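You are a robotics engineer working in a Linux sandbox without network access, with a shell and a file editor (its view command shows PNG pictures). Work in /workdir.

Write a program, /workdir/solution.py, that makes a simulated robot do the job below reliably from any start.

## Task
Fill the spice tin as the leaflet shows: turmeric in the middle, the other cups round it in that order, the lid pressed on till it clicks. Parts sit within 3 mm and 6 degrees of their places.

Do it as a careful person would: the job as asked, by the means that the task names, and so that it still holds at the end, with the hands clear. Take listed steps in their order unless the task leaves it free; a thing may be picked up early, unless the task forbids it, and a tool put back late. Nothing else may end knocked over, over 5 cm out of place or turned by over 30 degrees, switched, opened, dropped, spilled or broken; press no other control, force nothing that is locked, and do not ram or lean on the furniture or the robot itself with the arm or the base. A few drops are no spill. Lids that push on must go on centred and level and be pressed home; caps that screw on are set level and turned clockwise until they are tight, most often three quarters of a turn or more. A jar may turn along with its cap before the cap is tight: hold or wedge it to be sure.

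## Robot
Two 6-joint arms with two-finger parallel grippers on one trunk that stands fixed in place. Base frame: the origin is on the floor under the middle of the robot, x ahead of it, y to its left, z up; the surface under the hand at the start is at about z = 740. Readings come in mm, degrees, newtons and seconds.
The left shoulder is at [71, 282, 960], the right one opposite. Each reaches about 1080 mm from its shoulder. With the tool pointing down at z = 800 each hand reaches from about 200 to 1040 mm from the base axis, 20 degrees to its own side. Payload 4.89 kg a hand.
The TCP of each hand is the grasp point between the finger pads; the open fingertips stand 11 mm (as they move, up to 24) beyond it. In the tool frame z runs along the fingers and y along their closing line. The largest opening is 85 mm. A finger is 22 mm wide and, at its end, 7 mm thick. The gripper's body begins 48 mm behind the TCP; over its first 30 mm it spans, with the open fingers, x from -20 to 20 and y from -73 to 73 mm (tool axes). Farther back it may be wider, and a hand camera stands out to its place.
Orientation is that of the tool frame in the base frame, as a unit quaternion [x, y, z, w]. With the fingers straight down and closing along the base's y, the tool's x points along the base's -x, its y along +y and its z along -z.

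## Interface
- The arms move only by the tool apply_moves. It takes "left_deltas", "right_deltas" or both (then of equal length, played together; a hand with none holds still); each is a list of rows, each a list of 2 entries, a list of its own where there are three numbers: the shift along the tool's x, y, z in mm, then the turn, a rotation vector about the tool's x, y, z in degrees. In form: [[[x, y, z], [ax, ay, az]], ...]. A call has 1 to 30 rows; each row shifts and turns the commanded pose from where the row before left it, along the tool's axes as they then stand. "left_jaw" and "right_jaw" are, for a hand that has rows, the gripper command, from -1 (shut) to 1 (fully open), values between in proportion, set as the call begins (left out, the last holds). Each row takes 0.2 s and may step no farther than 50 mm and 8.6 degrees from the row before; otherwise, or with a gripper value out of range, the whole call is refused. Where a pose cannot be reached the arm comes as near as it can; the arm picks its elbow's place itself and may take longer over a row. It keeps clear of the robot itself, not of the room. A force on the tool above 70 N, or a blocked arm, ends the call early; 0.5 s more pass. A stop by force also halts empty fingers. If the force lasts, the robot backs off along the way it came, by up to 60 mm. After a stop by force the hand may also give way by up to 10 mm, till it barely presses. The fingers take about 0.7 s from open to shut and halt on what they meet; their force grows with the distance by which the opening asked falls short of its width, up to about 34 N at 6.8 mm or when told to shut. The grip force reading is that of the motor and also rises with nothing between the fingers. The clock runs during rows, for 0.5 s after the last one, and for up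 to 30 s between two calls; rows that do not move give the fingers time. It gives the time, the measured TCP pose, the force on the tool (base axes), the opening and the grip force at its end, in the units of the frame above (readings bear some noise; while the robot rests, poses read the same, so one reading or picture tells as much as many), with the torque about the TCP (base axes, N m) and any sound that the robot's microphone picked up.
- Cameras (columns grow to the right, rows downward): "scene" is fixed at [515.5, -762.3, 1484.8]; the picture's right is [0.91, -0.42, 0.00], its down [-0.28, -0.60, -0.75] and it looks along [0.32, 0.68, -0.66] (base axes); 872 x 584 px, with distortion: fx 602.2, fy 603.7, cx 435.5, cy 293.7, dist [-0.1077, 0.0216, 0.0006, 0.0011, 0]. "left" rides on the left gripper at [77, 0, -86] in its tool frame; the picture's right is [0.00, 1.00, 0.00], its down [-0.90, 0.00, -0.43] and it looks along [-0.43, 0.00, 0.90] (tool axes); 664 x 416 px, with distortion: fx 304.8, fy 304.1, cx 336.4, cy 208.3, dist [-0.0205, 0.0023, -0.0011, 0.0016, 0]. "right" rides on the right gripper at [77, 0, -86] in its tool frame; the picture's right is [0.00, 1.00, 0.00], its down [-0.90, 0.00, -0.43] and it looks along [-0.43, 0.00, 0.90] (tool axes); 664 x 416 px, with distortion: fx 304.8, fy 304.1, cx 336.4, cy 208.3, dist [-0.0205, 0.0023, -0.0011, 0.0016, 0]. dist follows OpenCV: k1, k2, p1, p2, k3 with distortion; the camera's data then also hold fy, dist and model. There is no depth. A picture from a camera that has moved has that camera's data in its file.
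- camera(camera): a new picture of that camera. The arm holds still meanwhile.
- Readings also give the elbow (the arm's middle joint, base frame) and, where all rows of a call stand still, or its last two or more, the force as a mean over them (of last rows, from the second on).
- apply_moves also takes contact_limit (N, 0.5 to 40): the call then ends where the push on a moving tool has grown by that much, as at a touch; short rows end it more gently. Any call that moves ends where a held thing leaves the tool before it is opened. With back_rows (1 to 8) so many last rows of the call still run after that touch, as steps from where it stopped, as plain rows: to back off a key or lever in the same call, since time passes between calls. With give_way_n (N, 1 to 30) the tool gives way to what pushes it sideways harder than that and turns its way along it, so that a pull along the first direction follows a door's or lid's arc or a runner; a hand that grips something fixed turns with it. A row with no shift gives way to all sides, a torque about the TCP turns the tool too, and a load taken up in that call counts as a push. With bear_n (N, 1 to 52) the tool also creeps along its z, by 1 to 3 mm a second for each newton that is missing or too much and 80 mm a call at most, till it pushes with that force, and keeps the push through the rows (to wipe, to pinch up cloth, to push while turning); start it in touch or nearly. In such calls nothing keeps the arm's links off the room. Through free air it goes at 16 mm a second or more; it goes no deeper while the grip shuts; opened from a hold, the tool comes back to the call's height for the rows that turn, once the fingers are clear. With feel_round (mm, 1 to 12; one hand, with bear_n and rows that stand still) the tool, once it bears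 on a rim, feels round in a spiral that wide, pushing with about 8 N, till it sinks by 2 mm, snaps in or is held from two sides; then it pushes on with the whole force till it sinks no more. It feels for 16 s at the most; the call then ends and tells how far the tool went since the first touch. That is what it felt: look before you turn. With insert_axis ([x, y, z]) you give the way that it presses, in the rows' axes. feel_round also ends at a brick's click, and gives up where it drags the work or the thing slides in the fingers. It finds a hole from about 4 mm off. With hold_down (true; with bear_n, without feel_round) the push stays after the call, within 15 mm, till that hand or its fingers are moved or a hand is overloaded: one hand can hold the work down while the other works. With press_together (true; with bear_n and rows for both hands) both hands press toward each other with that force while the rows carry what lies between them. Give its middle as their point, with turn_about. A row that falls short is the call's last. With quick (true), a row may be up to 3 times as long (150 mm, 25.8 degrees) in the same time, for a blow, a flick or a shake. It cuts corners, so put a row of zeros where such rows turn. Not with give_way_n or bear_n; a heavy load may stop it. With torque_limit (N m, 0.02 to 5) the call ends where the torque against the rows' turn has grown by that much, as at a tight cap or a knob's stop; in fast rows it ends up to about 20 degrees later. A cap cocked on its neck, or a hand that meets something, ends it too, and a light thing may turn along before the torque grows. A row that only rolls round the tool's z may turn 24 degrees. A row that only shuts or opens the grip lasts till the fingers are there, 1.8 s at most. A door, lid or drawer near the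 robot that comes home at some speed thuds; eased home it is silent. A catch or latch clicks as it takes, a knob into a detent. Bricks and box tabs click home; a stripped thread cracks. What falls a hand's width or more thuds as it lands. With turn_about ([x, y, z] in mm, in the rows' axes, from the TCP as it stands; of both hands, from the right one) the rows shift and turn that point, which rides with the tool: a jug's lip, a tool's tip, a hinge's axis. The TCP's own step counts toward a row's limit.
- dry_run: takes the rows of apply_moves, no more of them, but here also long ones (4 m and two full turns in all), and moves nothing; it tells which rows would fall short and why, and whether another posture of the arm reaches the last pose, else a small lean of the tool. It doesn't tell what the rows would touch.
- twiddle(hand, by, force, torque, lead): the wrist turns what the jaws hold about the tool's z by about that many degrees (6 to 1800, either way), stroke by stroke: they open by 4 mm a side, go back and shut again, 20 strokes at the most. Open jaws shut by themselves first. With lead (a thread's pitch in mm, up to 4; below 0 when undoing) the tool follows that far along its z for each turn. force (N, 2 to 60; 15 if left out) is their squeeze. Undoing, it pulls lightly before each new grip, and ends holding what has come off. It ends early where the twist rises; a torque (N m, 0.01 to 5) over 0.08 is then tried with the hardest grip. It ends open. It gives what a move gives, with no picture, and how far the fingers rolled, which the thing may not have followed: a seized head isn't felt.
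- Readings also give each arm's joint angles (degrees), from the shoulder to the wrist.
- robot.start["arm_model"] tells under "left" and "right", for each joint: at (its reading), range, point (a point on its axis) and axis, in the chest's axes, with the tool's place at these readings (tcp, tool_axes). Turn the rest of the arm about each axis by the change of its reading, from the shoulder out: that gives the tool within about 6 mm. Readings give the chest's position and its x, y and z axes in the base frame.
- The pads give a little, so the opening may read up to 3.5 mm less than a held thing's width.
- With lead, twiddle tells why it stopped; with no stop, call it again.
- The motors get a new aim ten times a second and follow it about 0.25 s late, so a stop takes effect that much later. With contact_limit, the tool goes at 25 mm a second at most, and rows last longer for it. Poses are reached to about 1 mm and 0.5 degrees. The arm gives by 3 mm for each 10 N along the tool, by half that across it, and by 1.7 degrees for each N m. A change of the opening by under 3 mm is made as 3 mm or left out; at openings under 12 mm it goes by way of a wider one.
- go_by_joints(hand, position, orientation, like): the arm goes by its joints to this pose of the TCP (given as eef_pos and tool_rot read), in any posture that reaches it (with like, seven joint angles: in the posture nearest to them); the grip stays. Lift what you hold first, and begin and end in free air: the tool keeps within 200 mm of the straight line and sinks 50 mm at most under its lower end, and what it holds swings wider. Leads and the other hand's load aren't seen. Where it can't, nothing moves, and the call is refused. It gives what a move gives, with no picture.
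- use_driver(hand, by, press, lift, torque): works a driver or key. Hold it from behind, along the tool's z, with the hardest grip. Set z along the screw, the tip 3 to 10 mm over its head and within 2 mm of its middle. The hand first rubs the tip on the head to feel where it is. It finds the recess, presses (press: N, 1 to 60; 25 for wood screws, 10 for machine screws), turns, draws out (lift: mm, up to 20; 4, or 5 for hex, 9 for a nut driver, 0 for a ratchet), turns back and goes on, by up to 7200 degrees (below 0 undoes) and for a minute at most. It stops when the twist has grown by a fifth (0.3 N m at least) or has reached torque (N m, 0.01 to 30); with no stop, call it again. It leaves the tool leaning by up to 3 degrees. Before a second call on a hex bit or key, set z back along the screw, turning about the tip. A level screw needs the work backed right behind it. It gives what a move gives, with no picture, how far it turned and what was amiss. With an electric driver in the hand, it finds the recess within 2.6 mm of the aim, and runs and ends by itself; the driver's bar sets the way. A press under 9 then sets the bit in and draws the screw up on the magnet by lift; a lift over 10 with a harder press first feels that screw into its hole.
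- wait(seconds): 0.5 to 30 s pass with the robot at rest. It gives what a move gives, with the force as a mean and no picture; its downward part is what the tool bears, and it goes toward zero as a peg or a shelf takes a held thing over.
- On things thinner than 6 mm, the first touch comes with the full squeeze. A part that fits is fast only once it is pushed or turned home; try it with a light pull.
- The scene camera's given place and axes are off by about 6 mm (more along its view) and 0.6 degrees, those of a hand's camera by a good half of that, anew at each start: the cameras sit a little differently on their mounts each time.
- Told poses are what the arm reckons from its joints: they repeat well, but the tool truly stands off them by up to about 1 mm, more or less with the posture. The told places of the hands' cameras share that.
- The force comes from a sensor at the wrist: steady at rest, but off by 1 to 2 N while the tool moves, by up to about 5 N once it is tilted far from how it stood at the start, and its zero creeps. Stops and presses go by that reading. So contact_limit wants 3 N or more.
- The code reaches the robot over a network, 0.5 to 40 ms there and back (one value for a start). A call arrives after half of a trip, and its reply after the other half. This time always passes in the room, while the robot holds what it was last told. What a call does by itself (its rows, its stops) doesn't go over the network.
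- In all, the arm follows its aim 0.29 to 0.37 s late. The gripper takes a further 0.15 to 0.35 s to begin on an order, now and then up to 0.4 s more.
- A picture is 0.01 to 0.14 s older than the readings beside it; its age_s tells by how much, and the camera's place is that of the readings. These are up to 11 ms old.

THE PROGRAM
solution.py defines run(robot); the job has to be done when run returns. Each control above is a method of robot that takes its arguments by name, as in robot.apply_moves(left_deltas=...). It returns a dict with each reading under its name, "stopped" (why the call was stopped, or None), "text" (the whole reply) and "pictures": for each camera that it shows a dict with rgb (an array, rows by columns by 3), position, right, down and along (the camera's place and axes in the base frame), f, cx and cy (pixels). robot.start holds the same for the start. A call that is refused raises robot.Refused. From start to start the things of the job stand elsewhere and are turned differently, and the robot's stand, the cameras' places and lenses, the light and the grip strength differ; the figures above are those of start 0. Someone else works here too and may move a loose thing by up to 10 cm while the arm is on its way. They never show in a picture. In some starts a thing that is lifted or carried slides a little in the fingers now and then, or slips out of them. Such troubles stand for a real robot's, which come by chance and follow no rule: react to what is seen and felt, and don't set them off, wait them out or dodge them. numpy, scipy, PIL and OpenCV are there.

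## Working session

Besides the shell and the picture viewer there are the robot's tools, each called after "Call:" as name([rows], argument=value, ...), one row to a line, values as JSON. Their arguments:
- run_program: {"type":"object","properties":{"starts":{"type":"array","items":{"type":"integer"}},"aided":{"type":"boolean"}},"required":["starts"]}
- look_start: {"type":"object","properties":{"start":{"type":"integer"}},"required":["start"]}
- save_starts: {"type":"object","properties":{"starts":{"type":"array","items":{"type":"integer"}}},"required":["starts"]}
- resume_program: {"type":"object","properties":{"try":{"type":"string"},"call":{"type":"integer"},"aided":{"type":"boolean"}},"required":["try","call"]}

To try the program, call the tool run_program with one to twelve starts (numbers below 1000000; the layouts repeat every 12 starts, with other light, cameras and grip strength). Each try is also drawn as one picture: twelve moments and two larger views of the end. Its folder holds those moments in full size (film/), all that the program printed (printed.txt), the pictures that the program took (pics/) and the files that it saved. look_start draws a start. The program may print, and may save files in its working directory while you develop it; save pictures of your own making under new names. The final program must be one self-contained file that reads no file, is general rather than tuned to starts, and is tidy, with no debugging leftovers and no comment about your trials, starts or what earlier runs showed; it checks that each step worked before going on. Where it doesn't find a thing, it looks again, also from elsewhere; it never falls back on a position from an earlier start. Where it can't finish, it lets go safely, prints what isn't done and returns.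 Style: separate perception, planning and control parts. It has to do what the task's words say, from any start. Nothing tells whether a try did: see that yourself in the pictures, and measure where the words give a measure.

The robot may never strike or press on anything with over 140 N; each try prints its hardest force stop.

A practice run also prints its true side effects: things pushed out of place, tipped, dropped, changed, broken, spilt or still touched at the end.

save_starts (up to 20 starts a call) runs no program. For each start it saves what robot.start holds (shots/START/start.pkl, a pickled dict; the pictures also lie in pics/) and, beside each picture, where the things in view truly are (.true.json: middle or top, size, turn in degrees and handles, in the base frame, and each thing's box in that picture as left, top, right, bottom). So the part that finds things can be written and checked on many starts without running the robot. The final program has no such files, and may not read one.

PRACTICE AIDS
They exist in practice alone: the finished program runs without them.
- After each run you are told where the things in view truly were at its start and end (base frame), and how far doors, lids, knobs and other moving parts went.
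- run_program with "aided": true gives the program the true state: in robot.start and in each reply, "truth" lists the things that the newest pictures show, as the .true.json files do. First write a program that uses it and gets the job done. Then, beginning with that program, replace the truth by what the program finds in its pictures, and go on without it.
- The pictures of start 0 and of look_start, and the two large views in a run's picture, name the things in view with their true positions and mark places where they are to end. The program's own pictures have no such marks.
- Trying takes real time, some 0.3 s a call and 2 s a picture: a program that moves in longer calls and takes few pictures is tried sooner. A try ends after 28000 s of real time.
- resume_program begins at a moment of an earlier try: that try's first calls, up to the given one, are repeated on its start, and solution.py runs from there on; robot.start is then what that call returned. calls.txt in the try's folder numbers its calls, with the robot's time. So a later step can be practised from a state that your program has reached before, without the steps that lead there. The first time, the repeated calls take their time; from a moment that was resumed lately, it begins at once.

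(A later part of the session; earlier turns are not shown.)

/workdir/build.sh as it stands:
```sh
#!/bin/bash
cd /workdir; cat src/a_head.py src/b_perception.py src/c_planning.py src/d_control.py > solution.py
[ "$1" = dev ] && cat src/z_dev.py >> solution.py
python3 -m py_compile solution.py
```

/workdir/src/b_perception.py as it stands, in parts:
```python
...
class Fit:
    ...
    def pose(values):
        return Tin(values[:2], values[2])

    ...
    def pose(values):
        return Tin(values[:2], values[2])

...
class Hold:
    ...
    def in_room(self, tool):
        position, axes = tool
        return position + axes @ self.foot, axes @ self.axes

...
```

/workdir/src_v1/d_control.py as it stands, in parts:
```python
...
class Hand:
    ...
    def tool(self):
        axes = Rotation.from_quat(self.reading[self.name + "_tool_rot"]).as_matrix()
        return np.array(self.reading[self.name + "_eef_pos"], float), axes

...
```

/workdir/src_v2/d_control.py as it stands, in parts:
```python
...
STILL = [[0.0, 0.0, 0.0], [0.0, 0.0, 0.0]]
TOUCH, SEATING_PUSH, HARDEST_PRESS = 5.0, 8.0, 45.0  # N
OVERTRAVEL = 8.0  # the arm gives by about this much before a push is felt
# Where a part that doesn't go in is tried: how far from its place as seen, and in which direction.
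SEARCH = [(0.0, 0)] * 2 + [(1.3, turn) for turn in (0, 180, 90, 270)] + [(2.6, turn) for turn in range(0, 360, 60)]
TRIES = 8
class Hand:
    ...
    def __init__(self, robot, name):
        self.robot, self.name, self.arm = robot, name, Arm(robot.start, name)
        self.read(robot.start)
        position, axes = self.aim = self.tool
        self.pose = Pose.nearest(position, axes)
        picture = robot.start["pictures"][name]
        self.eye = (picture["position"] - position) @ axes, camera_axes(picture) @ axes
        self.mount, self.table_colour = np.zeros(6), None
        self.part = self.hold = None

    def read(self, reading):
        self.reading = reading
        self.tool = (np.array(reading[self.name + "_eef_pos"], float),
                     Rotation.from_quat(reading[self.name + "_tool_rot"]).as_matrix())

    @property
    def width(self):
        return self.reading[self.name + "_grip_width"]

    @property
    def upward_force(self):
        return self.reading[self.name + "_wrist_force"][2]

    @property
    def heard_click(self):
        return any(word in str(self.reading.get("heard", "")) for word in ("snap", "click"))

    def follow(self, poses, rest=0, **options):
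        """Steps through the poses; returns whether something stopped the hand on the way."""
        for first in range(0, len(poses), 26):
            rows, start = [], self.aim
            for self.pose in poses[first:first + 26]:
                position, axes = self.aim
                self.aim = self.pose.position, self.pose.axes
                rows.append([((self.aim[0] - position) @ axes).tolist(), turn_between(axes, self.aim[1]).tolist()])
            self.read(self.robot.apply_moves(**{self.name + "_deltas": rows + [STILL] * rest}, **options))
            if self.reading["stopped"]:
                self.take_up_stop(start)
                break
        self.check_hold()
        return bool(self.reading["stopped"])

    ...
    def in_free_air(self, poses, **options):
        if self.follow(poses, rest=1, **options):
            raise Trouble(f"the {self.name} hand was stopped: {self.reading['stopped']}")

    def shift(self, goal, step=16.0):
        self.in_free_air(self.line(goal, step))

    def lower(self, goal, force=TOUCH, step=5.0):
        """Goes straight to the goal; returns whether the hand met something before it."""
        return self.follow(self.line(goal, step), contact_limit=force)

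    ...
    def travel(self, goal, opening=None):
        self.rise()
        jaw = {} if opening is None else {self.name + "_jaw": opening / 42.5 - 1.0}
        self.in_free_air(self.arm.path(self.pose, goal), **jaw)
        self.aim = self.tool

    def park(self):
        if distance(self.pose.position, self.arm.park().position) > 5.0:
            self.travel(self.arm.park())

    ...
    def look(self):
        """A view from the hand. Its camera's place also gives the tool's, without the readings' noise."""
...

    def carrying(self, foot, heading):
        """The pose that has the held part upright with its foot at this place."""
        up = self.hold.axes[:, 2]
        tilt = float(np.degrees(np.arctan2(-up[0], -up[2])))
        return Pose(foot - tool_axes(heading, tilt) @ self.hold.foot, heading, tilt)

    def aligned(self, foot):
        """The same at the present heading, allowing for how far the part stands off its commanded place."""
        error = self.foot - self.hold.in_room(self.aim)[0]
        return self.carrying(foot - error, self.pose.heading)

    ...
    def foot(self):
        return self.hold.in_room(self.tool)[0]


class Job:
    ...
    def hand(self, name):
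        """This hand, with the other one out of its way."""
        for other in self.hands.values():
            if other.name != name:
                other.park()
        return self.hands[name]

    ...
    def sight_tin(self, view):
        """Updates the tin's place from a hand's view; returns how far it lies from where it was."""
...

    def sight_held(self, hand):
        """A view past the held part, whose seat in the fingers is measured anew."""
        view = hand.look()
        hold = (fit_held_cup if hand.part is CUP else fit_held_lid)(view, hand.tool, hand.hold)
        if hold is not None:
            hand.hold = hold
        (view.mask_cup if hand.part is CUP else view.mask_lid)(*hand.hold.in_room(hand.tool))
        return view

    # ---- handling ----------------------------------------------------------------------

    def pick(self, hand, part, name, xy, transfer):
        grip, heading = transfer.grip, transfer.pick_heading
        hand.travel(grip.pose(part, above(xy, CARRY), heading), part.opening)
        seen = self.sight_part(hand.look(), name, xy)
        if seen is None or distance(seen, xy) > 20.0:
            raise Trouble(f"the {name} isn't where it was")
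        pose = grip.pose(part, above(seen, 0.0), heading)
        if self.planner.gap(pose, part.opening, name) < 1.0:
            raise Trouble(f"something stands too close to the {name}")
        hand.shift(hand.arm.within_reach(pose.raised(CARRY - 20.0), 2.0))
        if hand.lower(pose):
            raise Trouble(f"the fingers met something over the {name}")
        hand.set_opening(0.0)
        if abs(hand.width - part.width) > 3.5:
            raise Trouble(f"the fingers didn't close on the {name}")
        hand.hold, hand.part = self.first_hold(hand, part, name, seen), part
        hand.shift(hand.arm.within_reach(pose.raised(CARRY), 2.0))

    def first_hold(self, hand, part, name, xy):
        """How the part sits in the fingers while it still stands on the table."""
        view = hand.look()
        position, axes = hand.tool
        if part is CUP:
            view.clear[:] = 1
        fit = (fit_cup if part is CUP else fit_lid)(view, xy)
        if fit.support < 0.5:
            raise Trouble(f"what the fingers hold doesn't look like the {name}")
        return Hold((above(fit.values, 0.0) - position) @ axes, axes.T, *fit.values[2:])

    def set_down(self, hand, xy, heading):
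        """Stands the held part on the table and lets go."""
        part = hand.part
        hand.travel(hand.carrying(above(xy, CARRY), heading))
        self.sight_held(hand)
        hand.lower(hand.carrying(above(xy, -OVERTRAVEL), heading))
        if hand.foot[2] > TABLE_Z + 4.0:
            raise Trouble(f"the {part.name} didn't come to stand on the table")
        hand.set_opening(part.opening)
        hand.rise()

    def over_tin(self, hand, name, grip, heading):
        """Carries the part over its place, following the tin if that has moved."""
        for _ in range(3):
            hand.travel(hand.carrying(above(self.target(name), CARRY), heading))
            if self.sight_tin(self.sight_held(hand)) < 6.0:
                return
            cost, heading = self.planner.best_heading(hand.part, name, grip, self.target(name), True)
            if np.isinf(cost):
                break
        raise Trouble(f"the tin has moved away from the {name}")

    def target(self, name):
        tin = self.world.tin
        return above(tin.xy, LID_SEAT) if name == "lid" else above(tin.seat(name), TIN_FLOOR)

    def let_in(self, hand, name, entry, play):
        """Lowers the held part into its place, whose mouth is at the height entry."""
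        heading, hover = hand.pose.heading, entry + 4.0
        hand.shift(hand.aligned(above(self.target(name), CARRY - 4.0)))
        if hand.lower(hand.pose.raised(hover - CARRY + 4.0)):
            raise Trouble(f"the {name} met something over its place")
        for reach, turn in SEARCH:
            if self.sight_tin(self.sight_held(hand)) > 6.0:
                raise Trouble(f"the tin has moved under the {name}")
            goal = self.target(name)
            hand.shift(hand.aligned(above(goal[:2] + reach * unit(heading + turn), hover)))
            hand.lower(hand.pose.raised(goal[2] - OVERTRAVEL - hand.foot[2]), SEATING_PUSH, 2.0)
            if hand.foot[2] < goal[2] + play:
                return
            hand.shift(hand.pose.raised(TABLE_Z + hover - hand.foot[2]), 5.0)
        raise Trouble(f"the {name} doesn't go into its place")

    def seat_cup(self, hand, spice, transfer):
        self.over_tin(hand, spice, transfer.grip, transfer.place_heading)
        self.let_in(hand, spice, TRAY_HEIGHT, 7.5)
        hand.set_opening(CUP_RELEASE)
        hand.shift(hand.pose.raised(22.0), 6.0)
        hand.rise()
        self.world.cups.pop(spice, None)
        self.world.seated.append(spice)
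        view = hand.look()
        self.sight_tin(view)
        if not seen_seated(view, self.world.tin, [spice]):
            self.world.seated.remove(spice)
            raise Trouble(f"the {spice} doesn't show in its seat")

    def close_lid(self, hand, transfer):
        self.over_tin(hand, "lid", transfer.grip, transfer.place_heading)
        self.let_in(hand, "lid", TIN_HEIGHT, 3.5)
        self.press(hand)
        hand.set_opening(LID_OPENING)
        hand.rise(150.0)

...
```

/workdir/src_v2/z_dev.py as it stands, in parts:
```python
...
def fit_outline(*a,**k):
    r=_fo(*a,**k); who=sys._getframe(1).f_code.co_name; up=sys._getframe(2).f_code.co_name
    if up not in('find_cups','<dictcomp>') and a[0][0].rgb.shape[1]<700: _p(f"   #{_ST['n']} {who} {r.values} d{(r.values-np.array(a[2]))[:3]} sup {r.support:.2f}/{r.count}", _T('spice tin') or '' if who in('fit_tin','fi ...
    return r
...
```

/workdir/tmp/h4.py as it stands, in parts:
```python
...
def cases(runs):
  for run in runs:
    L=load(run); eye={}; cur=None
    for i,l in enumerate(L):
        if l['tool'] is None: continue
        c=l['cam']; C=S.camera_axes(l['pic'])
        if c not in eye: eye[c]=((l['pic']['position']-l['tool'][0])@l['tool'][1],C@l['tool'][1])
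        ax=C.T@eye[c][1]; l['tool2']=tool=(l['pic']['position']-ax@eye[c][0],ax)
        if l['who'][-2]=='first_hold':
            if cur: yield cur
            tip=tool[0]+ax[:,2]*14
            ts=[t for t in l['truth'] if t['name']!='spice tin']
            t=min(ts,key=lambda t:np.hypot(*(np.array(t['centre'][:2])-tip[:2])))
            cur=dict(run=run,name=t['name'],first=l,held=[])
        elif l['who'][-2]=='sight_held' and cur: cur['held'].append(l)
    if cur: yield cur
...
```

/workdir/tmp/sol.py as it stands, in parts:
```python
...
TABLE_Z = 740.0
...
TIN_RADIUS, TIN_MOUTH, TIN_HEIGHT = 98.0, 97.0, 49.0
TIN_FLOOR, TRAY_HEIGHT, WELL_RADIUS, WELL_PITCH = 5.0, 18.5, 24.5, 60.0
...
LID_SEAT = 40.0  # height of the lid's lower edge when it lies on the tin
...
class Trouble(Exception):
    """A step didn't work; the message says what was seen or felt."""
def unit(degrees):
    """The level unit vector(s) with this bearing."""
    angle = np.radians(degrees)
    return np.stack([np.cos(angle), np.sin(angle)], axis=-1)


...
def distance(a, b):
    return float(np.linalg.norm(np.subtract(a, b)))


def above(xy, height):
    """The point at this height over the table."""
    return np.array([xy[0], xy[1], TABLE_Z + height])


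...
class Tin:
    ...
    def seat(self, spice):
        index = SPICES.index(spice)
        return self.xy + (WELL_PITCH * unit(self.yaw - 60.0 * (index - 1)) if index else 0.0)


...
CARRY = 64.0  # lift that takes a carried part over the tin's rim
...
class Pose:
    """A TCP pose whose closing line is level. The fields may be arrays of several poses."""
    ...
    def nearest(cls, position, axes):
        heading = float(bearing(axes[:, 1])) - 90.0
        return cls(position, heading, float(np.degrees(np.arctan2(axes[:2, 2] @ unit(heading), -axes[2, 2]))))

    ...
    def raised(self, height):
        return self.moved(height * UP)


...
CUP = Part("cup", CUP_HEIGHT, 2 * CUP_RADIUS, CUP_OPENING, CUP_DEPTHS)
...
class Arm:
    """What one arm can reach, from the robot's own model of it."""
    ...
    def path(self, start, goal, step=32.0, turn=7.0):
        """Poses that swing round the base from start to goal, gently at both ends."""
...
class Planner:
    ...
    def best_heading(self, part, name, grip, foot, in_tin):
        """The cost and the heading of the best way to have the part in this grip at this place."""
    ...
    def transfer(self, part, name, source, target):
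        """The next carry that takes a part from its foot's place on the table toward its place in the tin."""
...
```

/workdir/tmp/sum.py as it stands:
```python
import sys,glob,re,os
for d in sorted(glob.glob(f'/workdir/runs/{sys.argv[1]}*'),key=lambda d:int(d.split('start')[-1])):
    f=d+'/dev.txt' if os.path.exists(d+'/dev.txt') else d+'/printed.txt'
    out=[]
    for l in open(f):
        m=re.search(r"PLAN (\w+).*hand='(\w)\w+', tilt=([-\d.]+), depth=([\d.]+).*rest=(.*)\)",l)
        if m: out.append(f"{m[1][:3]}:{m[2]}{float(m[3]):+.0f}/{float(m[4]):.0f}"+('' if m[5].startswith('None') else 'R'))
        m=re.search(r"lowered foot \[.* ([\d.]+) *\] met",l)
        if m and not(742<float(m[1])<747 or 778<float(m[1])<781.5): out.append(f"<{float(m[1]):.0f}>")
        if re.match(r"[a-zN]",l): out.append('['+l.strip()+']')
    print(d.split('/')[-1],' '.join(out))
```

```bash
cd /workdir && python3 - <<'EOF'
p='src/d_control.py'; s=open(p).read()
def rep(a,b,n=1):
    global s
    assert s.count(a)==n,(s.count(a),a)
    s=s.replace(a,b)
rep('''SEARCH = [(0.0, 0)] * 2 + [(1.3, turn) for turn in (0, 180, 90, 270)] + [(2.6, turn) for turn in range(0, 360, 60)]''',
'''SEARCH = [(0.0, 0)] * 2 + [(1.4, turn) for turn in (0, 180, 90, 270)]''')
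rep('''        self.robot, self.name, self.arm = robot, name, Arm(robot.start, name)
        self.read''','''        self.robot, self.name, self.arm = robot, name, Arm(robot.start, name)
        self.heard_click = False
        self.read''')
rep("        self.part = self.hold = None\n\n    def read","        self.part = self.first_hold = self.hold = None\n\n    def read")
rep('''                     Rotation.from_quat(reading[self.name + "_tool_rot"]).as_matrix())
''','''                     Rotation.from_quat(reading[self.name + "_tool_rot"]).as_matrix())
        self.heard_click |= any(word in str(reading.get("heard", "")) for word in ("snap", "click"))
''')
rep('''    @property
    def heard_click(self):
        return any(word in str(self.reading.get("heard", "")) for word in ("snap", "click"))

''','')
rep('''            self.read(self.robot.apply_moves(**{self.name + "_deltas": rows + [STILL] * rest}, **options))
''','''            try:
                self.read(self.robot.apply_moves(**{self.name + "_deltas": rows + [STILL] * rest}, **options))
            except self.robot.Refused as refusal:
                self.aim, self.pose = start, Pose.nearest(*start)
                raise Trouble(f"a move of the {self.name} hand was refused: {refusal}") from refusal
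''')
rep('''        self.in_free_air(self.arm.path(self.pose, goal), **jaw)
        self.aim = self.tool
''','''        self.in_free_air(self.arm.path(self.pose, goal), **jaw)
        self.aim = self.tool
        if distance(self.tool[0], self.pose.position) > 10.0:
            self.pose = Pose.nearest(*self.tool)
            raise Trouble(f"the {self.name} hand fell short of its goal")
''')
rep('''    def sight_held(self, hand):
        """A view past the held part, whose seat in the fingers is measured anew."""
        view = hand.look()
        hold = (fit_held_cup if hand.part is CUP else fit_held_lid)(view, hand.tool, hand.hold)
        if hold is not None:
            hand.hold = hold
        (view.mask_cup if hand.part is CUP else view.mask_lid)(*hand.hold.in_room(hand.tool))
        return view

''','')
rep('''    def carrying(self, foot, heading):''','''    def look_past(self, measure):
        """A view past the held part; with measure, how far it has slid in the fingers is found too."""
        view = self.look()
        if measure:
            fit = fit_held_cup if self.part is CUP else fit_held_lid
            self.hold = fit(view, self.tool, self.first_hold) or self.hold
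        (view.mask_cup if self.part is CUP else view.mask_lid)(*self.hold.in_room(self.tool))
        return view

    def carrying(self, foot, heading):''')
rep('''        hand.hold, hand.part = self.first_hold(hand, part, name, seen), part
''','''        hand.first_hold = hand.hold = self.sight_hold(hand, part, name, seen)
        hand.part = part
''')
rep("def first_hold(self, hand","def sight_hold(self, hand")
rep("        self.sight_held(hand)\n        hand.lower","        hand.look_past(measure=True)\n        hand.lower")
a=s.index('    def over_tin('); b=s.index('    def seat_cup(')
s=s[:a]+'''    def target(self, name):
        tin = self.world.tin
        return above(tin.xy, LID_SEAT) if name == "lid" else above(tin.seat(name), TIN_FLOOR)

    def over_tin(self, hand, name, grip, heading):
        """Carries the part over its place, following the tin if that has moved; returns the heading."""
        for _ in range(3):
            hand.travel(hand.carrying(above(self.target(name), CARRY), heading))
            if self.sight_tin(hand.look_past(measure=True)) < 6.0:
                return heading
            cost, heading = self.planner.best_heading(hand.part, name, grip, self.target(name), True)
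            if np.isinf(cost):
                break
        raise Trouble(f"the tin has moved away from the {name}")

    def let_in(self, hand, name, transfer, entry, play):
        """Lowers the held part into its place, whose mouth is at the height entry."""
        heading, hover = transfer.place_heading, entry + 4.0
        for reach, turn in SEARCH:
            heading = self.over_tin(hand, name, transfer.grip, heading)
            hand.shift(hand.aligned(above(self.target(name), CARRY - 4.0)))
            if hand.lower(hand.pose.raised(hover - CARRY + 4.0)):
                raise Trouble(f"the {name} met something over its place")
            if self.sight_tin(hand.look_past(measure=False)) > 6.0:
                continue
            goal = self.target(name)
            hand.shift(hand.aligned(above(goal[:2] + reach * unit(heading + turn), hover)))
            hand.lower(hand.pose.raised(goal[2] - OVERTRAVEL - hand.foot[2]), SEATING_PUSH, 2.0)
            if hand.foot[2] < goal[2] + play:
                return
            hand.shift(hand.pose.raised(TABLE_Z + hover - hand.foot[2]), 5.0)
        raise Trouble(f"the {name} doesn't go into its place")

'''+s[b:]
rep('''        self.over_tin(hand, spice, transfer.grip, transfer.place_heading)
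        self.let_in(hand, spice, TRAY_HEIGHT, 7.5)
''','''        self.let_in(hand, spice, transfer, TRAY_HEIGHT, 7.5)
''')
rep('''        self.over_tin(hand, "lid", transfer.grip, transfer.place_heading)
        self.let_in(hand, "lid", TIN_HEIGHT, 3.5)
''','''        hand.heard_click = False
        self.let_in(hand, "lid", transfer, TIN_HEIGHT, 3.5)
''')
open(p,'w').write(s)

p='src/z_dev.py'; s=open(p).read()
rep("if up not in('find_cups','<dictcomp>')","if up not in('find_cups','<dictcomp>')")
open(p,'w').write(s)
EOF
sed -i "s/l\['who'\]\[-2\]=='first_hold'/l['who'][-2] in('first_hold','sight_hold')/; s/l\['who'\]\[-2\]=='sight_held'/l['who'][-2] in('sight_held','look_past')/" tmp/h4.py
./build.sh dev
```

```text
(no output)
```

Call:
run_program(starts=[7,9,22,25,28,34,37,40,46,47,49,52], aided=true)

```text
start 7: the program ran to its end; ended at 349 s after 189 calls; force stops 0; side effects: none; picture: runs/009_start7/film.png
truly, at the start (base frame, mm): spice tin middle [874.0, 20.0, 764.0], turned -92.0 degrees; turmeric cup middle [929.0, 198.0, 759.0], turned -135.0 degrees; chilli cup middle [715.0, 372.0, 759.0], turned -172.0 degrees; salt cup middle [1004.0, 356.0, 759.0], turned 42.0 degrees; mustard cup middle [768.0, 274.0, 759.0], turned -14.0 degrees; lentil cup middle [922.0, 298.0, 759.0], turned 154.0 degrees; fennel cup middle [844.0, 295.0, 759.0], turned 112.0 degrees; cumin cup middle [1022.0, -43.0, 759.0], turned -69.0 degrees; spice tin lid middle [904.0, -273.0, 757.0], turned -120.0 degrees
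truly, at the end (base frame, mm): spice tin middle [874.0, 20.0, 764.0], turned -92.0 degrees; turmeric cup middle [874.0, 20.0, 764.0], turned -147.0 degrees; chilli cup middle [934.0, 17.0, 764.0], turned 164.0 degrees; salt cup middle [903.0, -34.0, 764.0], turned -38.0 degrees; mustard cup middle [842.0, -31.0, 764.0], turned -146.0 degrees; lentil cup middle [814.0, 23.0, 764.0], turned 133.0 degrees; fennel cup middle [846.0, 73.0, 764.0], turned -148.0 degrees; cumin cup middle [905.0, 71.0, 764.0], turned -57.0 degrees; spice tin lid middle [874.0, 20.0, 796.0], turned -100.0 degrees
The tin is filled and its lid has clicked.

start 9: the program ran to its end; ended at 335 s after 187 calls; force stops 0; side effects: none; picture: runs/009_start9/film.png
truly, at the start (base frame, mm): spice tin middle [661.0, 106.0, 764.0], turned -161.0 degrees; turmeric cup middle [884.0, 322.0, 759.0], turned -120.0 degrees; chilli cup middle [977.0, 385.0, 759.0], turned 158.0 degrees; salt cup middle [780.0, 364.0, 759.0], turned -29.0 degrees; mustard cup middle [848.0, 181.0, 759.0], turned 12.0 degrees; lentil cup middle [619.0, 276.0, 759.0], turned 75.0 degrees; fennel cup middle [1010.0, 113.0, 759.0], turned 8.0 degrees; cumin cup middle [951.0, 197.0, 759.0], turned 13.0 degrees; spice tin lid middle [802.0, -265.0, 757.0], turned 158.0 degrees
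truly, at the end (base frame, mm): spice tin middle [661.0, 106.0, 764.0], turned -161.0 degrees; turmeric cup middle [662.0, 106.0, 764.0], turned -140.0 degrees; chilli cup middle [720.0, 95.0, 764.0], turned 133.0 degrees; salt cup middle [681.0, 49.0, 764.0], turned -117.0 degrees; mustard cup middle [622.0, 61.0, 764.0], turned -120.0 degrees; lentil cup middle [602.0, 118.0, 764.0], turned -176.0 degrees; fennel cup middle [642.0, 164.0, 764.0], turned -33.0 degrees; cumin cup middle [700.0, 152.0, 764.0], turned 65.0 degrees; spice tin lid middle [661.0, 106.0, 796.0], turned -170.0 degrees
The tin is filled and its lid has clicked.

start 22: the program ran to its end; ended at 477 s after 246 calls; force stops 0; side effects: none; picture: runs/009_start22/film.png
truly, at the start (base frame, mm): spice tin middle [839.0, 113.0, 764.0], turned -89.0 degrees; turmeric cup middle [741.0, 363.0, 759.0], turned 31.0 degrees; chilli cup middle [577.0, 144.0, 759.0], turned -92.0 degrees; salt cup middle [835.0, 394.0, 759.0], turned -3.0 degrees; mustard cup middle [1024.0, 441.0, 759.0], turned -102.0 degrees; lentil cup middle [1057.0, 365.0, 759.0], turned -5.0 degrees; fennel cup middle [941.0, 398.0, 759.0], turned 36.0 degrees; cumin cup middle [910.0, 288.0, 759.0], turned -97.0 degrees; spice tin lid middle [850.0, -176.0, 757.0], turned 144.0 degrees
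truly, at the end (base frame, mm): spice tin middle [839.0, 113.0, 764.0], turned -89.0 degrees; turmeric cup middle [840.0, 113.0, 764.0], turned -2.0 degrees; chilli cup middle [900.0, 113.0, 764.0], turned -88.0 degrees; salt cup middle [870.0, 60.0, 764.0], turned -79.0 degrees; mustard cup middle [810.0, 60.0, 764.0], turned -22.0 degrees; lentil cup middle [779.0, 112.0, 764.0], turned -17.0 degrees; fennel cup middle [809.0, 165.0, 764.0], turned 132.0 degrees; cumin cup middle [869.0, 166.0, 764.0], turned -36.0 degrees; spice tin lid middle [850.0, -176.0, 757.0], turned 144.0 degrees
turmeric: the cup has left the fingers
mustard: the cup has left the fingers
lid: the hand's camera doesn't see the tin
lid: the hand's camera doesn't see the tin
lid: the hand's camera doesn't see the tin
lid: the hand's camera doesn't see the tin
lid: the hand's camera doesn't see the tin
lid: the hand's camera doesn't see the tin
lid: the hand's camera doesn't see the tin
lid: the hand's camera doesn't see the tin
gave up on the lid
Not done: lid

start 25: the program ran to its end; ended at 352 s after 190 calls; force stops 0; side effects: none; picture: runs/009_start25/film.png
truly, at the start (base frame, mm): spice tin middle [801.0, 5.0, 764.0], turned -88.0 degrees; turmeric cup middle [691.0, 251.0, 759.0], turned -127.0 degrees; chilli cup middle [1008.0, -78.0, 759.0], turned -99.0 degrees; salt cup middle [792.0, 313.0, 759.0], turned 48.0 degrees; mustard cup middle [954.0, 308.0, 759.0], turned 172.0 degrees; lentil cup middle [950.0, 117.0, 759.0], turned -64.0 degrees; fennel cup middle [849.0, 400.0, 759.0], turned -162.0 degrees; cumin cup middle [775.0, 157.0, 759.0], turned 166.0 degrees; spice tin lid middle [907.0, -331.0, 757.0], turned -75.0 degrees
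truly, at the end (base frame, mm): spice tin middle [801.0, 5.0, 764.0], turned -88.0 degrees; turmeric cup middle [801.0, 5.0, 764.0], turned -142.0 degrees; chilli cup middle [861.0, 8.0, 764.0], turned -151.0 degrees; salt cup middle [833.0, -45.0, 764.0], turned -25.0 degrees; mustard cup middle [773.0, -48.0, 764.0], turned 47.0 degrees; lentil cup middle [741.0, 3.0, 764.0], turned 0.0 degrees; fennel cup middle [769.0, 56.0, 764.0], turned -66.0 degrees; cumin cup middle [828.0, 59.0, 764.0], turned -98.0 degrees; spice tin lid middle [801.0, 5.0, 796.0], turned -51.0 degrees
The tin is filled and its lid has clicked.

start 28: the program ran to its end; ended at 356 s after 207 calls; force stops 0; side effects: none; picture: runs/009_start28/film.png
truly, at the start (base frame, mm): spice tin middle [858.0, 84.0, 764.0], turned -98.0 degrees; turmeric cup middle [656.0, 93.0, 759.0], turned -173.0 degrees; chilli cup middle [655.0, 304.0, 759.0], turned 60.0 degrees; salt cup middle [909.0, 276.0, 759.0], turned -31.0 degrees; mustard cup middle [801.0, 318.0, 759.0], turned 88.0 degrees; lentil cup middle [1020.0, 324.0, 759.0], turned -20.0 degrees; fennel cup middle [880.0, 417.0, 759.0], turned -122.0 degrees; cumin cup middle [628.0, 199.0, 759.0], turned 107.0 degrees; spice tin lid middle [886.0, -224.0, 757.0], turned -117.0 degrees
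truly, at the end (base frame, mm): spice tin middle [858.0, 84.0, 764.0], turned -98.0 degrees; turmeric cup middle [859.0, 84.0, 764.0], turned 152.0 degrees; chilli cup middle [918.0, 76.0, 764.0], turned 48.0 degrees; salt cup middle [881.0, 29.0, 764.0], turned -111.0 degrees; mustard cup middle [822.0, 36.0, 764.0], turned -52.0 degrees; lentil cup middle [800.0, 92.0, 764.0], turned -32.0 degrees; fennel cup middle [836.0, 139.0, 764.0], turned -33.0 degrees; cumin cup middle [895.0, 132.0, 764.0], turned 167.0 degrees; spice tin lid middle [858.0, 84.0, 796.0], turned -97.0 degrees
turmeric: the cup has left the fingers
The tin is filled and its lid has clicked.

start 34: the program ran to its end; ended at 348 s after 188 calls; force stops 0; side effects: none; picture: runs/009_start34/film.png
truly, at the start (base frame, mm): spice tin middle [839.0, 113.0, 764.0], turned -89.0 degrees; turmeric cup middle [741.0, 363.0, 759.0], turned 31.0 degrees; chilli cup middle [577.0, 144.0, 759.0], turned -92.0 degrees; salt cup middle [835.0, 394.0, 759.0], turned -3.0 degrees; mustard cup middle [1024.0, 441.0, 759.0], turned -102.0 degrees; lentil cup middle [1057.0, 365.0, 759.0], turned -5.0 degrees; fennel cup middle [941.0, 398.0, 759.0], turned 36.0 degrees; cumin cup middle [910.0, 288.0, 759.0], turned -97.0 degrees; spice tin lid middle [850.0, -176.0, 757.0], turned 144.0 degrees
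truly, at the end (base frame, mm): spice tin middle [839.0, 113.0, 764.0], turned -89.0 degrees; turmeric cup middle [840.0, 112.0, 764.0], turned 11.0 degrees; chilli cup middle [900.0, 113.0, 764.0], turned -89.0 degrees; salt cup middle [870.0, 60.0, 764.0], turned -79.0 degrees; mustard cup middle [810.0, 60.0, 764.0], turned -38.0 degrees; lentil cup middle [780.0, 112.0, 764.0], turned -9.0 degrees; fennel cup middle [809.0, 164.0, 764.0], turned 132.0 degrees; cumin cup middle [869.0, 165.0, 764.0], turned -36.0 degrees; spice tin lid middle [839.0, 113.0, 796.0], turned 165.0 degrees
The tin is filled and its lid has clicked.

start 37: the program ran to its end; ended at 363 s after 190 calls; force stops 0; side effects: none; picture: runs/009_start37/film.png
truly, at the start (base frame, mm): spice tin middle [801.0, 5.0, 764.0], turned -88.0 degrees; turmeric cup middle [691.0, 252.0, 759.0], turned -126.0 degrees; chilli cup middle [1008.0, -77.0, 759.0], turned -99.0 degrees; salt cup middle [791.0, 314.0, 759.0], turned 48.0 degrees; mustard cup middle [954.0, 308.0, 759.0], turned 172.0 degrees; lentil cup middle [950.0, 117.0, 759.0], turned -64.0 degrees; fennel cup middle [849.0, 400.0, 759.0], turned -162.0 degrees; cumin cup middle [775.0, 157.0, 759.0], turned 166.0 degrees; spice tin lid middle [907.0, -331.0, 757.0], turned -75.0 degrees
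truly, at the end (base frame, mm): spice tin middle [801.0, 5.0, 764.0], turned -88.0 degrees; turmeric cup middle [802.0, 4.0, 764.0], turned -143.0 degrees; chilli cup middle [861.0, 8.0, 764.0], turned -148.0 degrees; salt cup middle [834.0, -46.0, 764.0], turned -24.0 degrees; mustard cup middle [774.0, -49.0, 764.0], turned 47.0 degrees; lentil cup middle [741.0, 2.0, 764.0], turned 4.0 degrees; fennel cup middle [769.0, 56.0, 764.0], turned -66.0 degrees; cumin cup middle [830.0, 58.0, 764.0], turned -98.0 degrees; spice tin lid middle [801.0, 5.0, 796.0], turned -52.0 degrees
The tin is filled and its lid has clicked.

start 40: the program ran to its end; ended at 366 s after 198 calls; force stops 0; side effects: none; picture: runs/009_start40/film.png
truly, at the start (base frame, mm): spice tin middle [858.0, 84.0, 764.0], turned -98.0 degrees; turmeric cup middle [656.0, 93.0, 759.0], turned -173.0 degrees; chilli cup middle [655.0, 304.0, 759.0], turned 60.0 degrees; salt cup middle [909.0, 276.0, 759.0], turned -31.0 degrees; mustard cup middle [801.0, 318.0, 759.0], turned 88.0 degrees; lentil cup middle [1020.0, 324.0, 759.0], turned -20.0 degrees; fennel cup middle [880.0, 417.0, 759.0], turned -122.0 degrees; cumin cup middle [628.0, 199.0, 759.0], turned 107.0 degrees; spice tin lid middle [886.0, -224.0, 757.0], turned -117.0 degrees
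truly, at the end (base frame, mm): spice tin middle [858.0, 84.0, 764.0], turned -98.0 degrees; turmeric cup middle [859.0, 84.0, 764.0], turned -169.0 degrees; chilli cup middle [917.0, 76.0, 764.0], turned 48.0 degrees; salt cup middle [881.0, 29.0, 764.0], turned -111.0 degrees; mustard cup middle [822.0, 37.0, 764.0], turned -80.0 degrees; lentil cup middle [799.0, 93.0, 764.0], turned -36.0 degrees; fennel cup middle [836.0, 140.0, 764.0], turned -34.0 degrees; cumin cup middle [895.0, 132.0, 764.0], turned 163.0 degrees; spice tin lid middle [858.0, 84.0, 796.0], turned -97.0 degrees
mustard: the cup has left the fingers
The tin is filled and its lid has clicked.

start 46: the program ran to its end; ended at 394 s after 211 calls; force stops 0; side effects: none; picture: runs/009_start46/film.png
truly, at the start (base frame, mm): spice tin middle [839.0, 113.0, 764.0], turned -89.0 degrees; turmeric cup middle [741.0, 363.0, 759.0], turned 31.0 degrees; chilli cup middle [577.0, 144.0, 759.0], turned -92.0 degrees; salt cup middle [835.0, 394.0, 759.0], turned -3.0 degrees; mustard cup middle [1024.0, 441.0, 759.0], turned -102.0 degrees; lentil cup middle [1057.0, 365.0, 759.0], turned -5.0 degrees; fennel cup middle [941.0, 398.0, 759.0], turned 36.0 degrees; cumin cup middle [910.0, 288.0, 759.0], turned -97.0 degrees; spice tin lid middle [850.0, -176.0, 757.0], turned 144.0 degrees
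truly, at the end (base frame, mm): spice tin middle [839.0, 113.0, 764.0], turned -89.0 degrees; turmeric cup middle [839.0, 113.0, 764.0], turned 11.0 degrees; chilli cup middle [898.0, 114.0, 764.0], turned -88.0 degrees; salt cup middle [870.0, 61.0, 764.0], turned -79.0 degrees; mustard cup middle [810.0, 60.0, 764.0], turned -38.0 degrees; lentil cup middle [779.0, 113.0, 764.0], turned -10.0 degrees; fennel cup middle [808.0, 165.0, 764.0], turned 132.0 degrees; cumin cup middle [868.0, 166.0, 764.0], turned -36.0 degrees; spice tin lid middle [839.0, 113.0, 796.0], turned 164.0 degrees
lid: the hand's camera doesn't see the tin
lid: the hand's camera doesn't see the tin
The tin is filled and its lid has clicked.

start 47: the program ran to its end; ended at 381 s after 200 calls; force stops 0; side effects: none; picture: runs/009_start47/film.png
truly, at the start (base frame, mm): spice tin middle [754.0, -51.0, 764.0], turned -86.0 degrees; turmeric cup middle [807.0, 188.0, 759.0], turned -89.0 degrees; chilli cup middle [629.0, 264.0, 759.0], turned -45.0 degrees; salt cup middle [953.0, 330.0, 759.0], turned 150.0 degrees; mustard cup middle [738.0, 293.0, 759.0], turned -113.0 degrees; lentil cup middle [980.0, 221.0, 759.0], turned -13.0 degrees; fennel cup middle [695.0, 151.0, 759.0], turned 125.0 degrees; cumin cup middle [944.0, 59.0, 759.0], turned 111.0 degrees; spice tin lid middle [851.0, -307.0, 757.0], turned 69.0 degrees
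truly, at the end (base frame, mm): spice tin middle [829.0, -66.0, 764.0], turned -87.0 degrees; turmeric cup middle [829.0, -66.0, 764.0], turned -105.0 degrees; chilli cup middle [889.0, -63.0, 764.0], turned -73.0 degrees; salt cup middle [862.0, -116.0, 764.0], turned 73.0 degrees; mustard cup middle [803.0, -119.0, 764.0], turned -141.0 degrees; lentil cup middle [770.0, -69.0, 764.0], turned -13.0 degrees; fennel cup middle [797.0, -16.0, 764.0], turned -159.0 degrees; cumin cup middle [857.0, -12.0, 764.0], turned 95.0 degrees; spice tin lid middle [829.0, -66.0, 796.0], turned 85.0 degrees
survey: the right camera's views of the tin don't agree
The tin is filled and its lid has clicked.

start 49: the program ran to its end; ended at 363 s after 190 calls; force stops 0; side effects: none; picture: runs/009_start49/film.png
truly, at the start (base frame, mm): spice tin middle [801.0, 5.0, 764.0], turned -88.0 degrees; turmeric cup middle [691.0, 251.0, 759.0], turned -127.0 degrees; chilli cup middle [1008.0, -78.0, 759.0], turned -99.0 degrees; salt cup middle [792.0, 313.0, 759.0], turned 48.0 degrees; mustard cup middle [954.0, 308.0, 759.0], turned 172.0 degrees; lentil cup middle [950.0, 117.0, 759.0], turned -64.0 degrees; fennel cup middle [849.0, 400.0, 759.0], turned -162.0 degrees; cumin cup middle [775.0, 157.0, 759.0], turned 166.0 degrees; spice tin lid middle [907.0, -331.0, 757.0], turned -75.0 degrees
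truly, at the end (base frame, mm): spice tin middle [801.0, 5.0, 764.0], turned -88.0 degrees; turmeric cup middle [802.0, 5.0, 764.0], turned -143.0 degrees; chilli cup middle [861.0, 8.0, 764.0], turned -147.0 degrees; salt cup middle [833.0, -45.0, 764.0], turned -25.0 degrees; mustard cup middle [773.0, -48.0, 764.0], turned 47.0 degrees; lentil cup middle [740.0, 2.0, 764.0], turned 0.0 degrees; fennel cup middle [768.0, 56.0, 764.0], turned -66.0 degrees; cumin cup middle [829.0, 59.0, 764.0], turned -99.0 degrees; spice tin lid middle [801.0, 5.0, 796.0], turned -52.0 degrees
The tin is filled and its lid has clicked.

start 52: the program ran to its end; ended at 360 s after 197 calls; force stops 0; side effects: none; picture: runs/009_start52/film.png
truly, at the start (base frame, mm): spice tin middle [858.0, 84.0, 764.0], turned -98.0 degrees; turmeric cup middle [656.0, 93.0, 759.0], turned -173.0 degrees; chilli cup middle [655.0, 304.0, 759.0], turned 60.0 degrees; salt cup middle [909.0, 276.0, 759.0], turned -31.0 degrees; mustard cup middle [801.0, 318.0, 759.0], turned 88.0 degrees; lentil cup middle [1020.0, 324.0, 759.0], turned -20.0 degrees; fennel cup middle [880.0, 417.0, 759.0], turned -122.0 degrees; cumin cup middle [628.0, 199.0, 759.0], turned 107.0 degrees; spice tin lid middle [886.0, -224.0, 757.0], turned -117.0 degrees
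truly, at the end (base frame, mm): spice tin middle [858.0, 84.0, 764.0], turned -98.0 degrees; turmeric cup middle [859.0, 84.0, 764.0], turned -171.0 degrees; chilli cup middle [917.0, 76.0, 764.0], turned 49.0 degrees; salt cup middle [881.0, 29.0, 764.0], turned -111.0 degrees; mustard cup middle [821.0, 37.0, 764.0], turned -53.0 degrees; lentil cup middle [798.0, 93.0, 764.0], turned -32.0 degrees; fennel cup middle [836.0, 140.0, 764.0], turned -34.0 degrees; cumin cup middle [894.0, 132.0, 764.0], turned 167.0 degrees; spice tin lid middle [858.0, 84.0, 796.0], turned -97.0 degrees
turmeric: the cup has left the fingers
The tin is filled and its lid has clicked.
```

```bash
cd /workdir && python3 tmp/sum.py 009 | cut -c1-330; grep -A14 "PLAN lid" runs/009_start22/dev.txt | head -40 | cut -c1-190; for s in 7 9 25 28 34 37 40 46 47 49 52; do echo $s $(sed -n '/PLAN lid/,$p' runs/009_start$s/dev.txt | grep fit_tin | grep -o "sup [0-9./]*"| tail -4); done
```

```text
009_start7 tur:l+8/15 chi:l+15/15 sal:l+22/15 mus:l+0/15 len:l+0/15 fen:l+0/15 cum:r-40/9 lid:r+8/15
009_start9 tur:l+0/15 chi:l+8/15 sal:l+0/15 mus:l+0/15 len:r+0/15 fen:l-25/12 cum:l+8/9 lid:r+0/15
009_start22 tur:l+0/15 [turmeric: the cup has left the fingers] tur:l+0/15 chi:l+0/15 sal:l+0/15 mus:l-15/15 [mustard: the cup has left the fingers] mus:l-15/15 len:l+22/12 fen:l+0/15 cum:l+0/9 lid:r+15/15 [lid: the hand's camera doesn't see the tin] lid:r+15/15 [lid: the hand's camera doesn't see the tin] lid:r+15/15 [lid: the 
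009_start25 tur:l+0/15 chi:r-25/15 sal:l+8/15 mus:l+0/15 len:l-15/15 fen:l+0/15 cum:l+0/9 lid:r+0/15
009_start28 tur:l+0/15 [turmeric: the cup has left the fingers] tur:l+0/15 <752> chi:l+8/15 sal:l+8/15 mus:l+0/15 len:l+15/15 <757> fen:l+0/15 cum:l+0/9 lid:r+15/15
009_start34 tur:l+0/15 chi:l+0/15 sal:l+0/15 mus:l-15/15 len:l+22/12 fen:l+0/15 cum:l+0/9 lid:r+15/15
009_start37 tur:l+0/15 chi:r-25/15 sal:l+8/15 mus:l+0/15 len:l-15/15 fen:l+0/15 cum:l+0/9 lid:r+0/15
009_start40 tur:l+0/15 chi:l+8/15 sal:l+8/15 mus:l+0/15 [mustard: the cup has left the fingers] mus:l+0/15 len:l+15/15 fen:l+0/15 cum:l+0/9 lid:r+15/15
009_start46 tur:l+0/15 chi:l+0/15 sal:l+0/15 mus:l-15/15 len:l+22/12 fen:l+0/15 cum:l+0/9 lid:r+15/15 [lid: the hand's camera doesn't see the tin] lid:r+15/15 [lid: the hand's camera doesn't see the tin] lid:r+15/15
009_start47 [survey: the right camera's views of the tin don't agree] tur:l+8/15 chi:r+8/15 sal:l+22/15 mus:r-25/15 len:l+8/15 fen:r+0/15 cum:l-33/9 lid:r+0/15
009_start49 tur:l+0/15 chi:r-25/15 sal:l+8/15 mus:l+0/15 len:l-15/15 fen:l+0/15 cum:l+0/9 lid:r+0/15
009_start52 tur:l+0/15 [turmeric: the cup has left the fingers] tur:l+0/15 chi:l+8/15 sal:l+8/15 mus:l+0/15 len:l+15/15 fen:l+0/15 cum:l+0/9 lid:r+15/15
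#175 PLAN lid [ 851.17 -175.39] Transfer(grip=Grip(hand='right', tilt=15.0, depth=15.0), pick_heading=np.float64(8.0), place_heading=np.float64(28.0), rest=None)
   #178 fit_tin [833.   110.09   0.75   8.62] d[-4.38 -4.01 -0.1 ] sup 0.89/514 ([839.0, 113.0, 764.0], 0, -89.0)
   #180 fit_tin [838.99 114.12   0.58   0.32] d[-0.01 -1.12 -0.16] sup 0.38/202 ([839.0, 113.0, 764.0], 0, -89.0)
   #180 fit_tin [839.54 112.5    1.9    1.01] d[-0.31 -0.38 -0.34] sup 0.42/223 ([839.0, 113.0, 764.0], 0, -89.0)
lid: the hand's camera doesn't see the tin
#184 PLAN lid [ 851.2  -175.41] Transfer(grip=Grip(hand='right', tilt=15.0, depth=15.0), pick_heading=np.float64(8.0), place_heading=np.float64(28.0), rest=None)
   #187 fit_tin [833.03 109.72   0.67   8.73] d[-4.21 -3.55 -0.33] sup 0.90/521 ([839.0, 113.0, 764.0], 0, -89.0)
   #189 fit_tin [838.13 110.91   0.55   0.98] d[-0.04 -0.53 -0.13] sup 0.43/227 ([839.0, 113.0, 764.0], 0, -89.0)
   #189 fit_tin [838.41 110.88   1.91  -0.28] d[ 0.24  0.08 -0.26] sup 0.47/244 ([839.0, 113.0, 764.0], 0, -89.0)
lid: the hand's camera doesn't see the tin
#193 PLAN lid [ 851.21 -175.36] Transfer(grip=Grip(hand='right', tilt=15.0, depth=15.0), pick_heading=np.float64(8.0), place_heading=np.float64(28.0), rest=None)
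   #196 fit_tin [832.81 110.14   0.74   8.65] d[-3.6  -3.98 -0.31] sup 0.89/511 ([839.0, 113.0, 764.0], 0, -89.0)
   #198 fit_tin [838.71 110.51   0.97   0.69] d[-0.1  -0.49  0.23] sup 0.45/237 ([839.0, 113.0, 764.0], 0, -89.0)
   #198 fit_tin [838.75 110.14   1.94   0.69] d[-0.06 -0.21 -0.3 ] sup 0.46/243 ([839.0, 113.0, 764.0], 0, -89.0)
lid: the hand's camera doesn't see the tin
#202 PLAN lid [ 851.19 -175.4 ] Transfer(grip=Grip(hand='right', tilt=15.0, depth=15.0), pick_heading=np.float64(8.0), place_heading=np.float64(28.0), rest=None)
   #205 fit_tin [832.77 110.03   0.75   8.67] d[-4.47 -3.23 -0.29] sup 0.90/521 ([839.0, 113.0, 764.0], 0, -89.0)
   #207 fit_tin [838.66 110.38   1.09   0.62] d[-0.11 -0.5   0.34] sup 0.46/240 ([839.0, 113.0, 764.0], 0, -89.0)
   #207 fit_tin [839.32 111.93   1.93   1.43] d[-0.32 -0.89 -0.32] sup 0.44/233 ([839.0, 113.0, 764.0], 0, -89.0)
lid: the hand's camera doesn't see the tin
#211 PLAN lid [ 851.2  -175.39] Transfer(grip=Grip(hand='right', tilt=15.0, depth=15.0), pick_heading=np.float64(8.0), place_heading=np.float64(28.0), rest=None)
   #214 fit_tin [832.88 109.88   0.74   8.42] d[-3.5  -4.25 -0.3 ] sup 0.89/510 ([839.0, 113.0, 764.0], 0, -89.0)
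   #216 fit_tin [837.61 111.67   0.77   2.27] d[-0.41 -0.79  0.03] sup 0.42/221 ([839.0, 113.0, 764.0], 0, -89.0)
   #216 fit_tin [838.33 110.97   1.84  -0.72] d[ 0.31  0.02 -0.4 ] sup 0.47/247 ([839.0, 113.0, 764.0], 0, -89.0)
lid: the hand's camera doesn't see the tin
#220 PLAN lid [ 851.17 -175.42] Transfer(grip=Grip(hand='right', tilt=15.0, depth=15.0), pick_heading=np.float64(8.0), place_heading=np.float64(28.0), rest=None)
   #223 fit_tin [832.97 110.07   0.71   8.65] d[-4.28 -4.06 -0.32] sup 0.90/519 ([839.0, 113.0, 764.0], 0, -89.0)
   #225 fit_tin [838.02 111.26   0.44   0.48] d[-0.09 -0.52 -0.27] sup 0.45/235 ([839.0, 113.0, 764.0], 0, -89.0)
   #225 fit_tin [837.7  110.01   1.71   0.31] d[ 0.44 -0.28 -0.51] sup 0.49/255 ([839.0, 113.0, 764.0], 0, -89.0)
lid: the hand's camera doesn't see the tin
#229 PLAN lid [ 851.18 -175.41] Transfer(grip=Grip(hand='right', tilt=15.0, depth=15.0), pick_heading=np.float64(8.0), place_heading=np.float64(28.0), rest=None)
   #232 fit_tin [832.97 109.78   0.67   8.74] d[-4.26 -4.34 -0.37] sup 0.91/527 ([839.0, 113.0, 764.0], 0, -89.0)
   #234 fit_tin [838.62 111.08   0.94   0.  ] d[-0.35 -0.42  0.28] sup 0.46/241 ([839.0, 113.0, 764.0], 0, -89.0)
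   #234 fit_tin [833.24 112.5   -5.56   0.57] d[ 0.27 -0.28 -0.23] sup 0.44/231 ([839.0, 113.0, 764.0], 0, -89.0)
lid: the hand's camera doesn't see the tin
#238 PLAN lid [ 851.19 -175.37] Transfer(grip=Grip(hand='right', tilt=15.0, depth=15.0), pick_heading=np.float64(8.0), place_heading=np.float64(28.0), rest=None)
   #241 fit_tin [833.   110.25   0.69   8.63] d[-4.25 -4.74 -0.33] sup 0.93/535 ([839.0, 113.0, 764.0], 0, -89.0)
   #243 fit_tin [838.21 110.77   0.69   0.58] d[ 0.08 -0.34 -0.  ] sup 0.46/239 ([839.0, 113.0, 764.0], 0, -89.0)
   #243 fit_tin [838.66 110.12   1.59   0.52] d[-0.34 -0.34 -0.6 ] sup 0.48/254 ([839.0, 113.0, 764.0], 0, -89.0)
lid: the hand's camera doesn't see the tin
7 sup 0.77/252 sup 0.75/226
9 sup 0.86/274 sup 0.75/221
25 sup 0.89/286 sup 0.90/268
28 sup 0.94/497 sup 0.63/338 sup 0.88/288 sup 0.82/239
34 sup 0.93/484 sup 0.87/459 sup 0.81/264 sup 0.78/232
37 sup 0.92/286 sup 0.92/264
40 sup 0.93/494 sup 0.92/489 sup 0.90/294 sup 0.89/258
46 sup 0.74/386 sup 0.58/309 sup 0.71/238 sup 0.72/210
47 sup 0.85/279 sup 0.85/262
49 sup 0.90/285 sup 0.90/265
52 sup 0.78/409 sup 0.80/425 sup 0.89/288 sup 0.90/261
```

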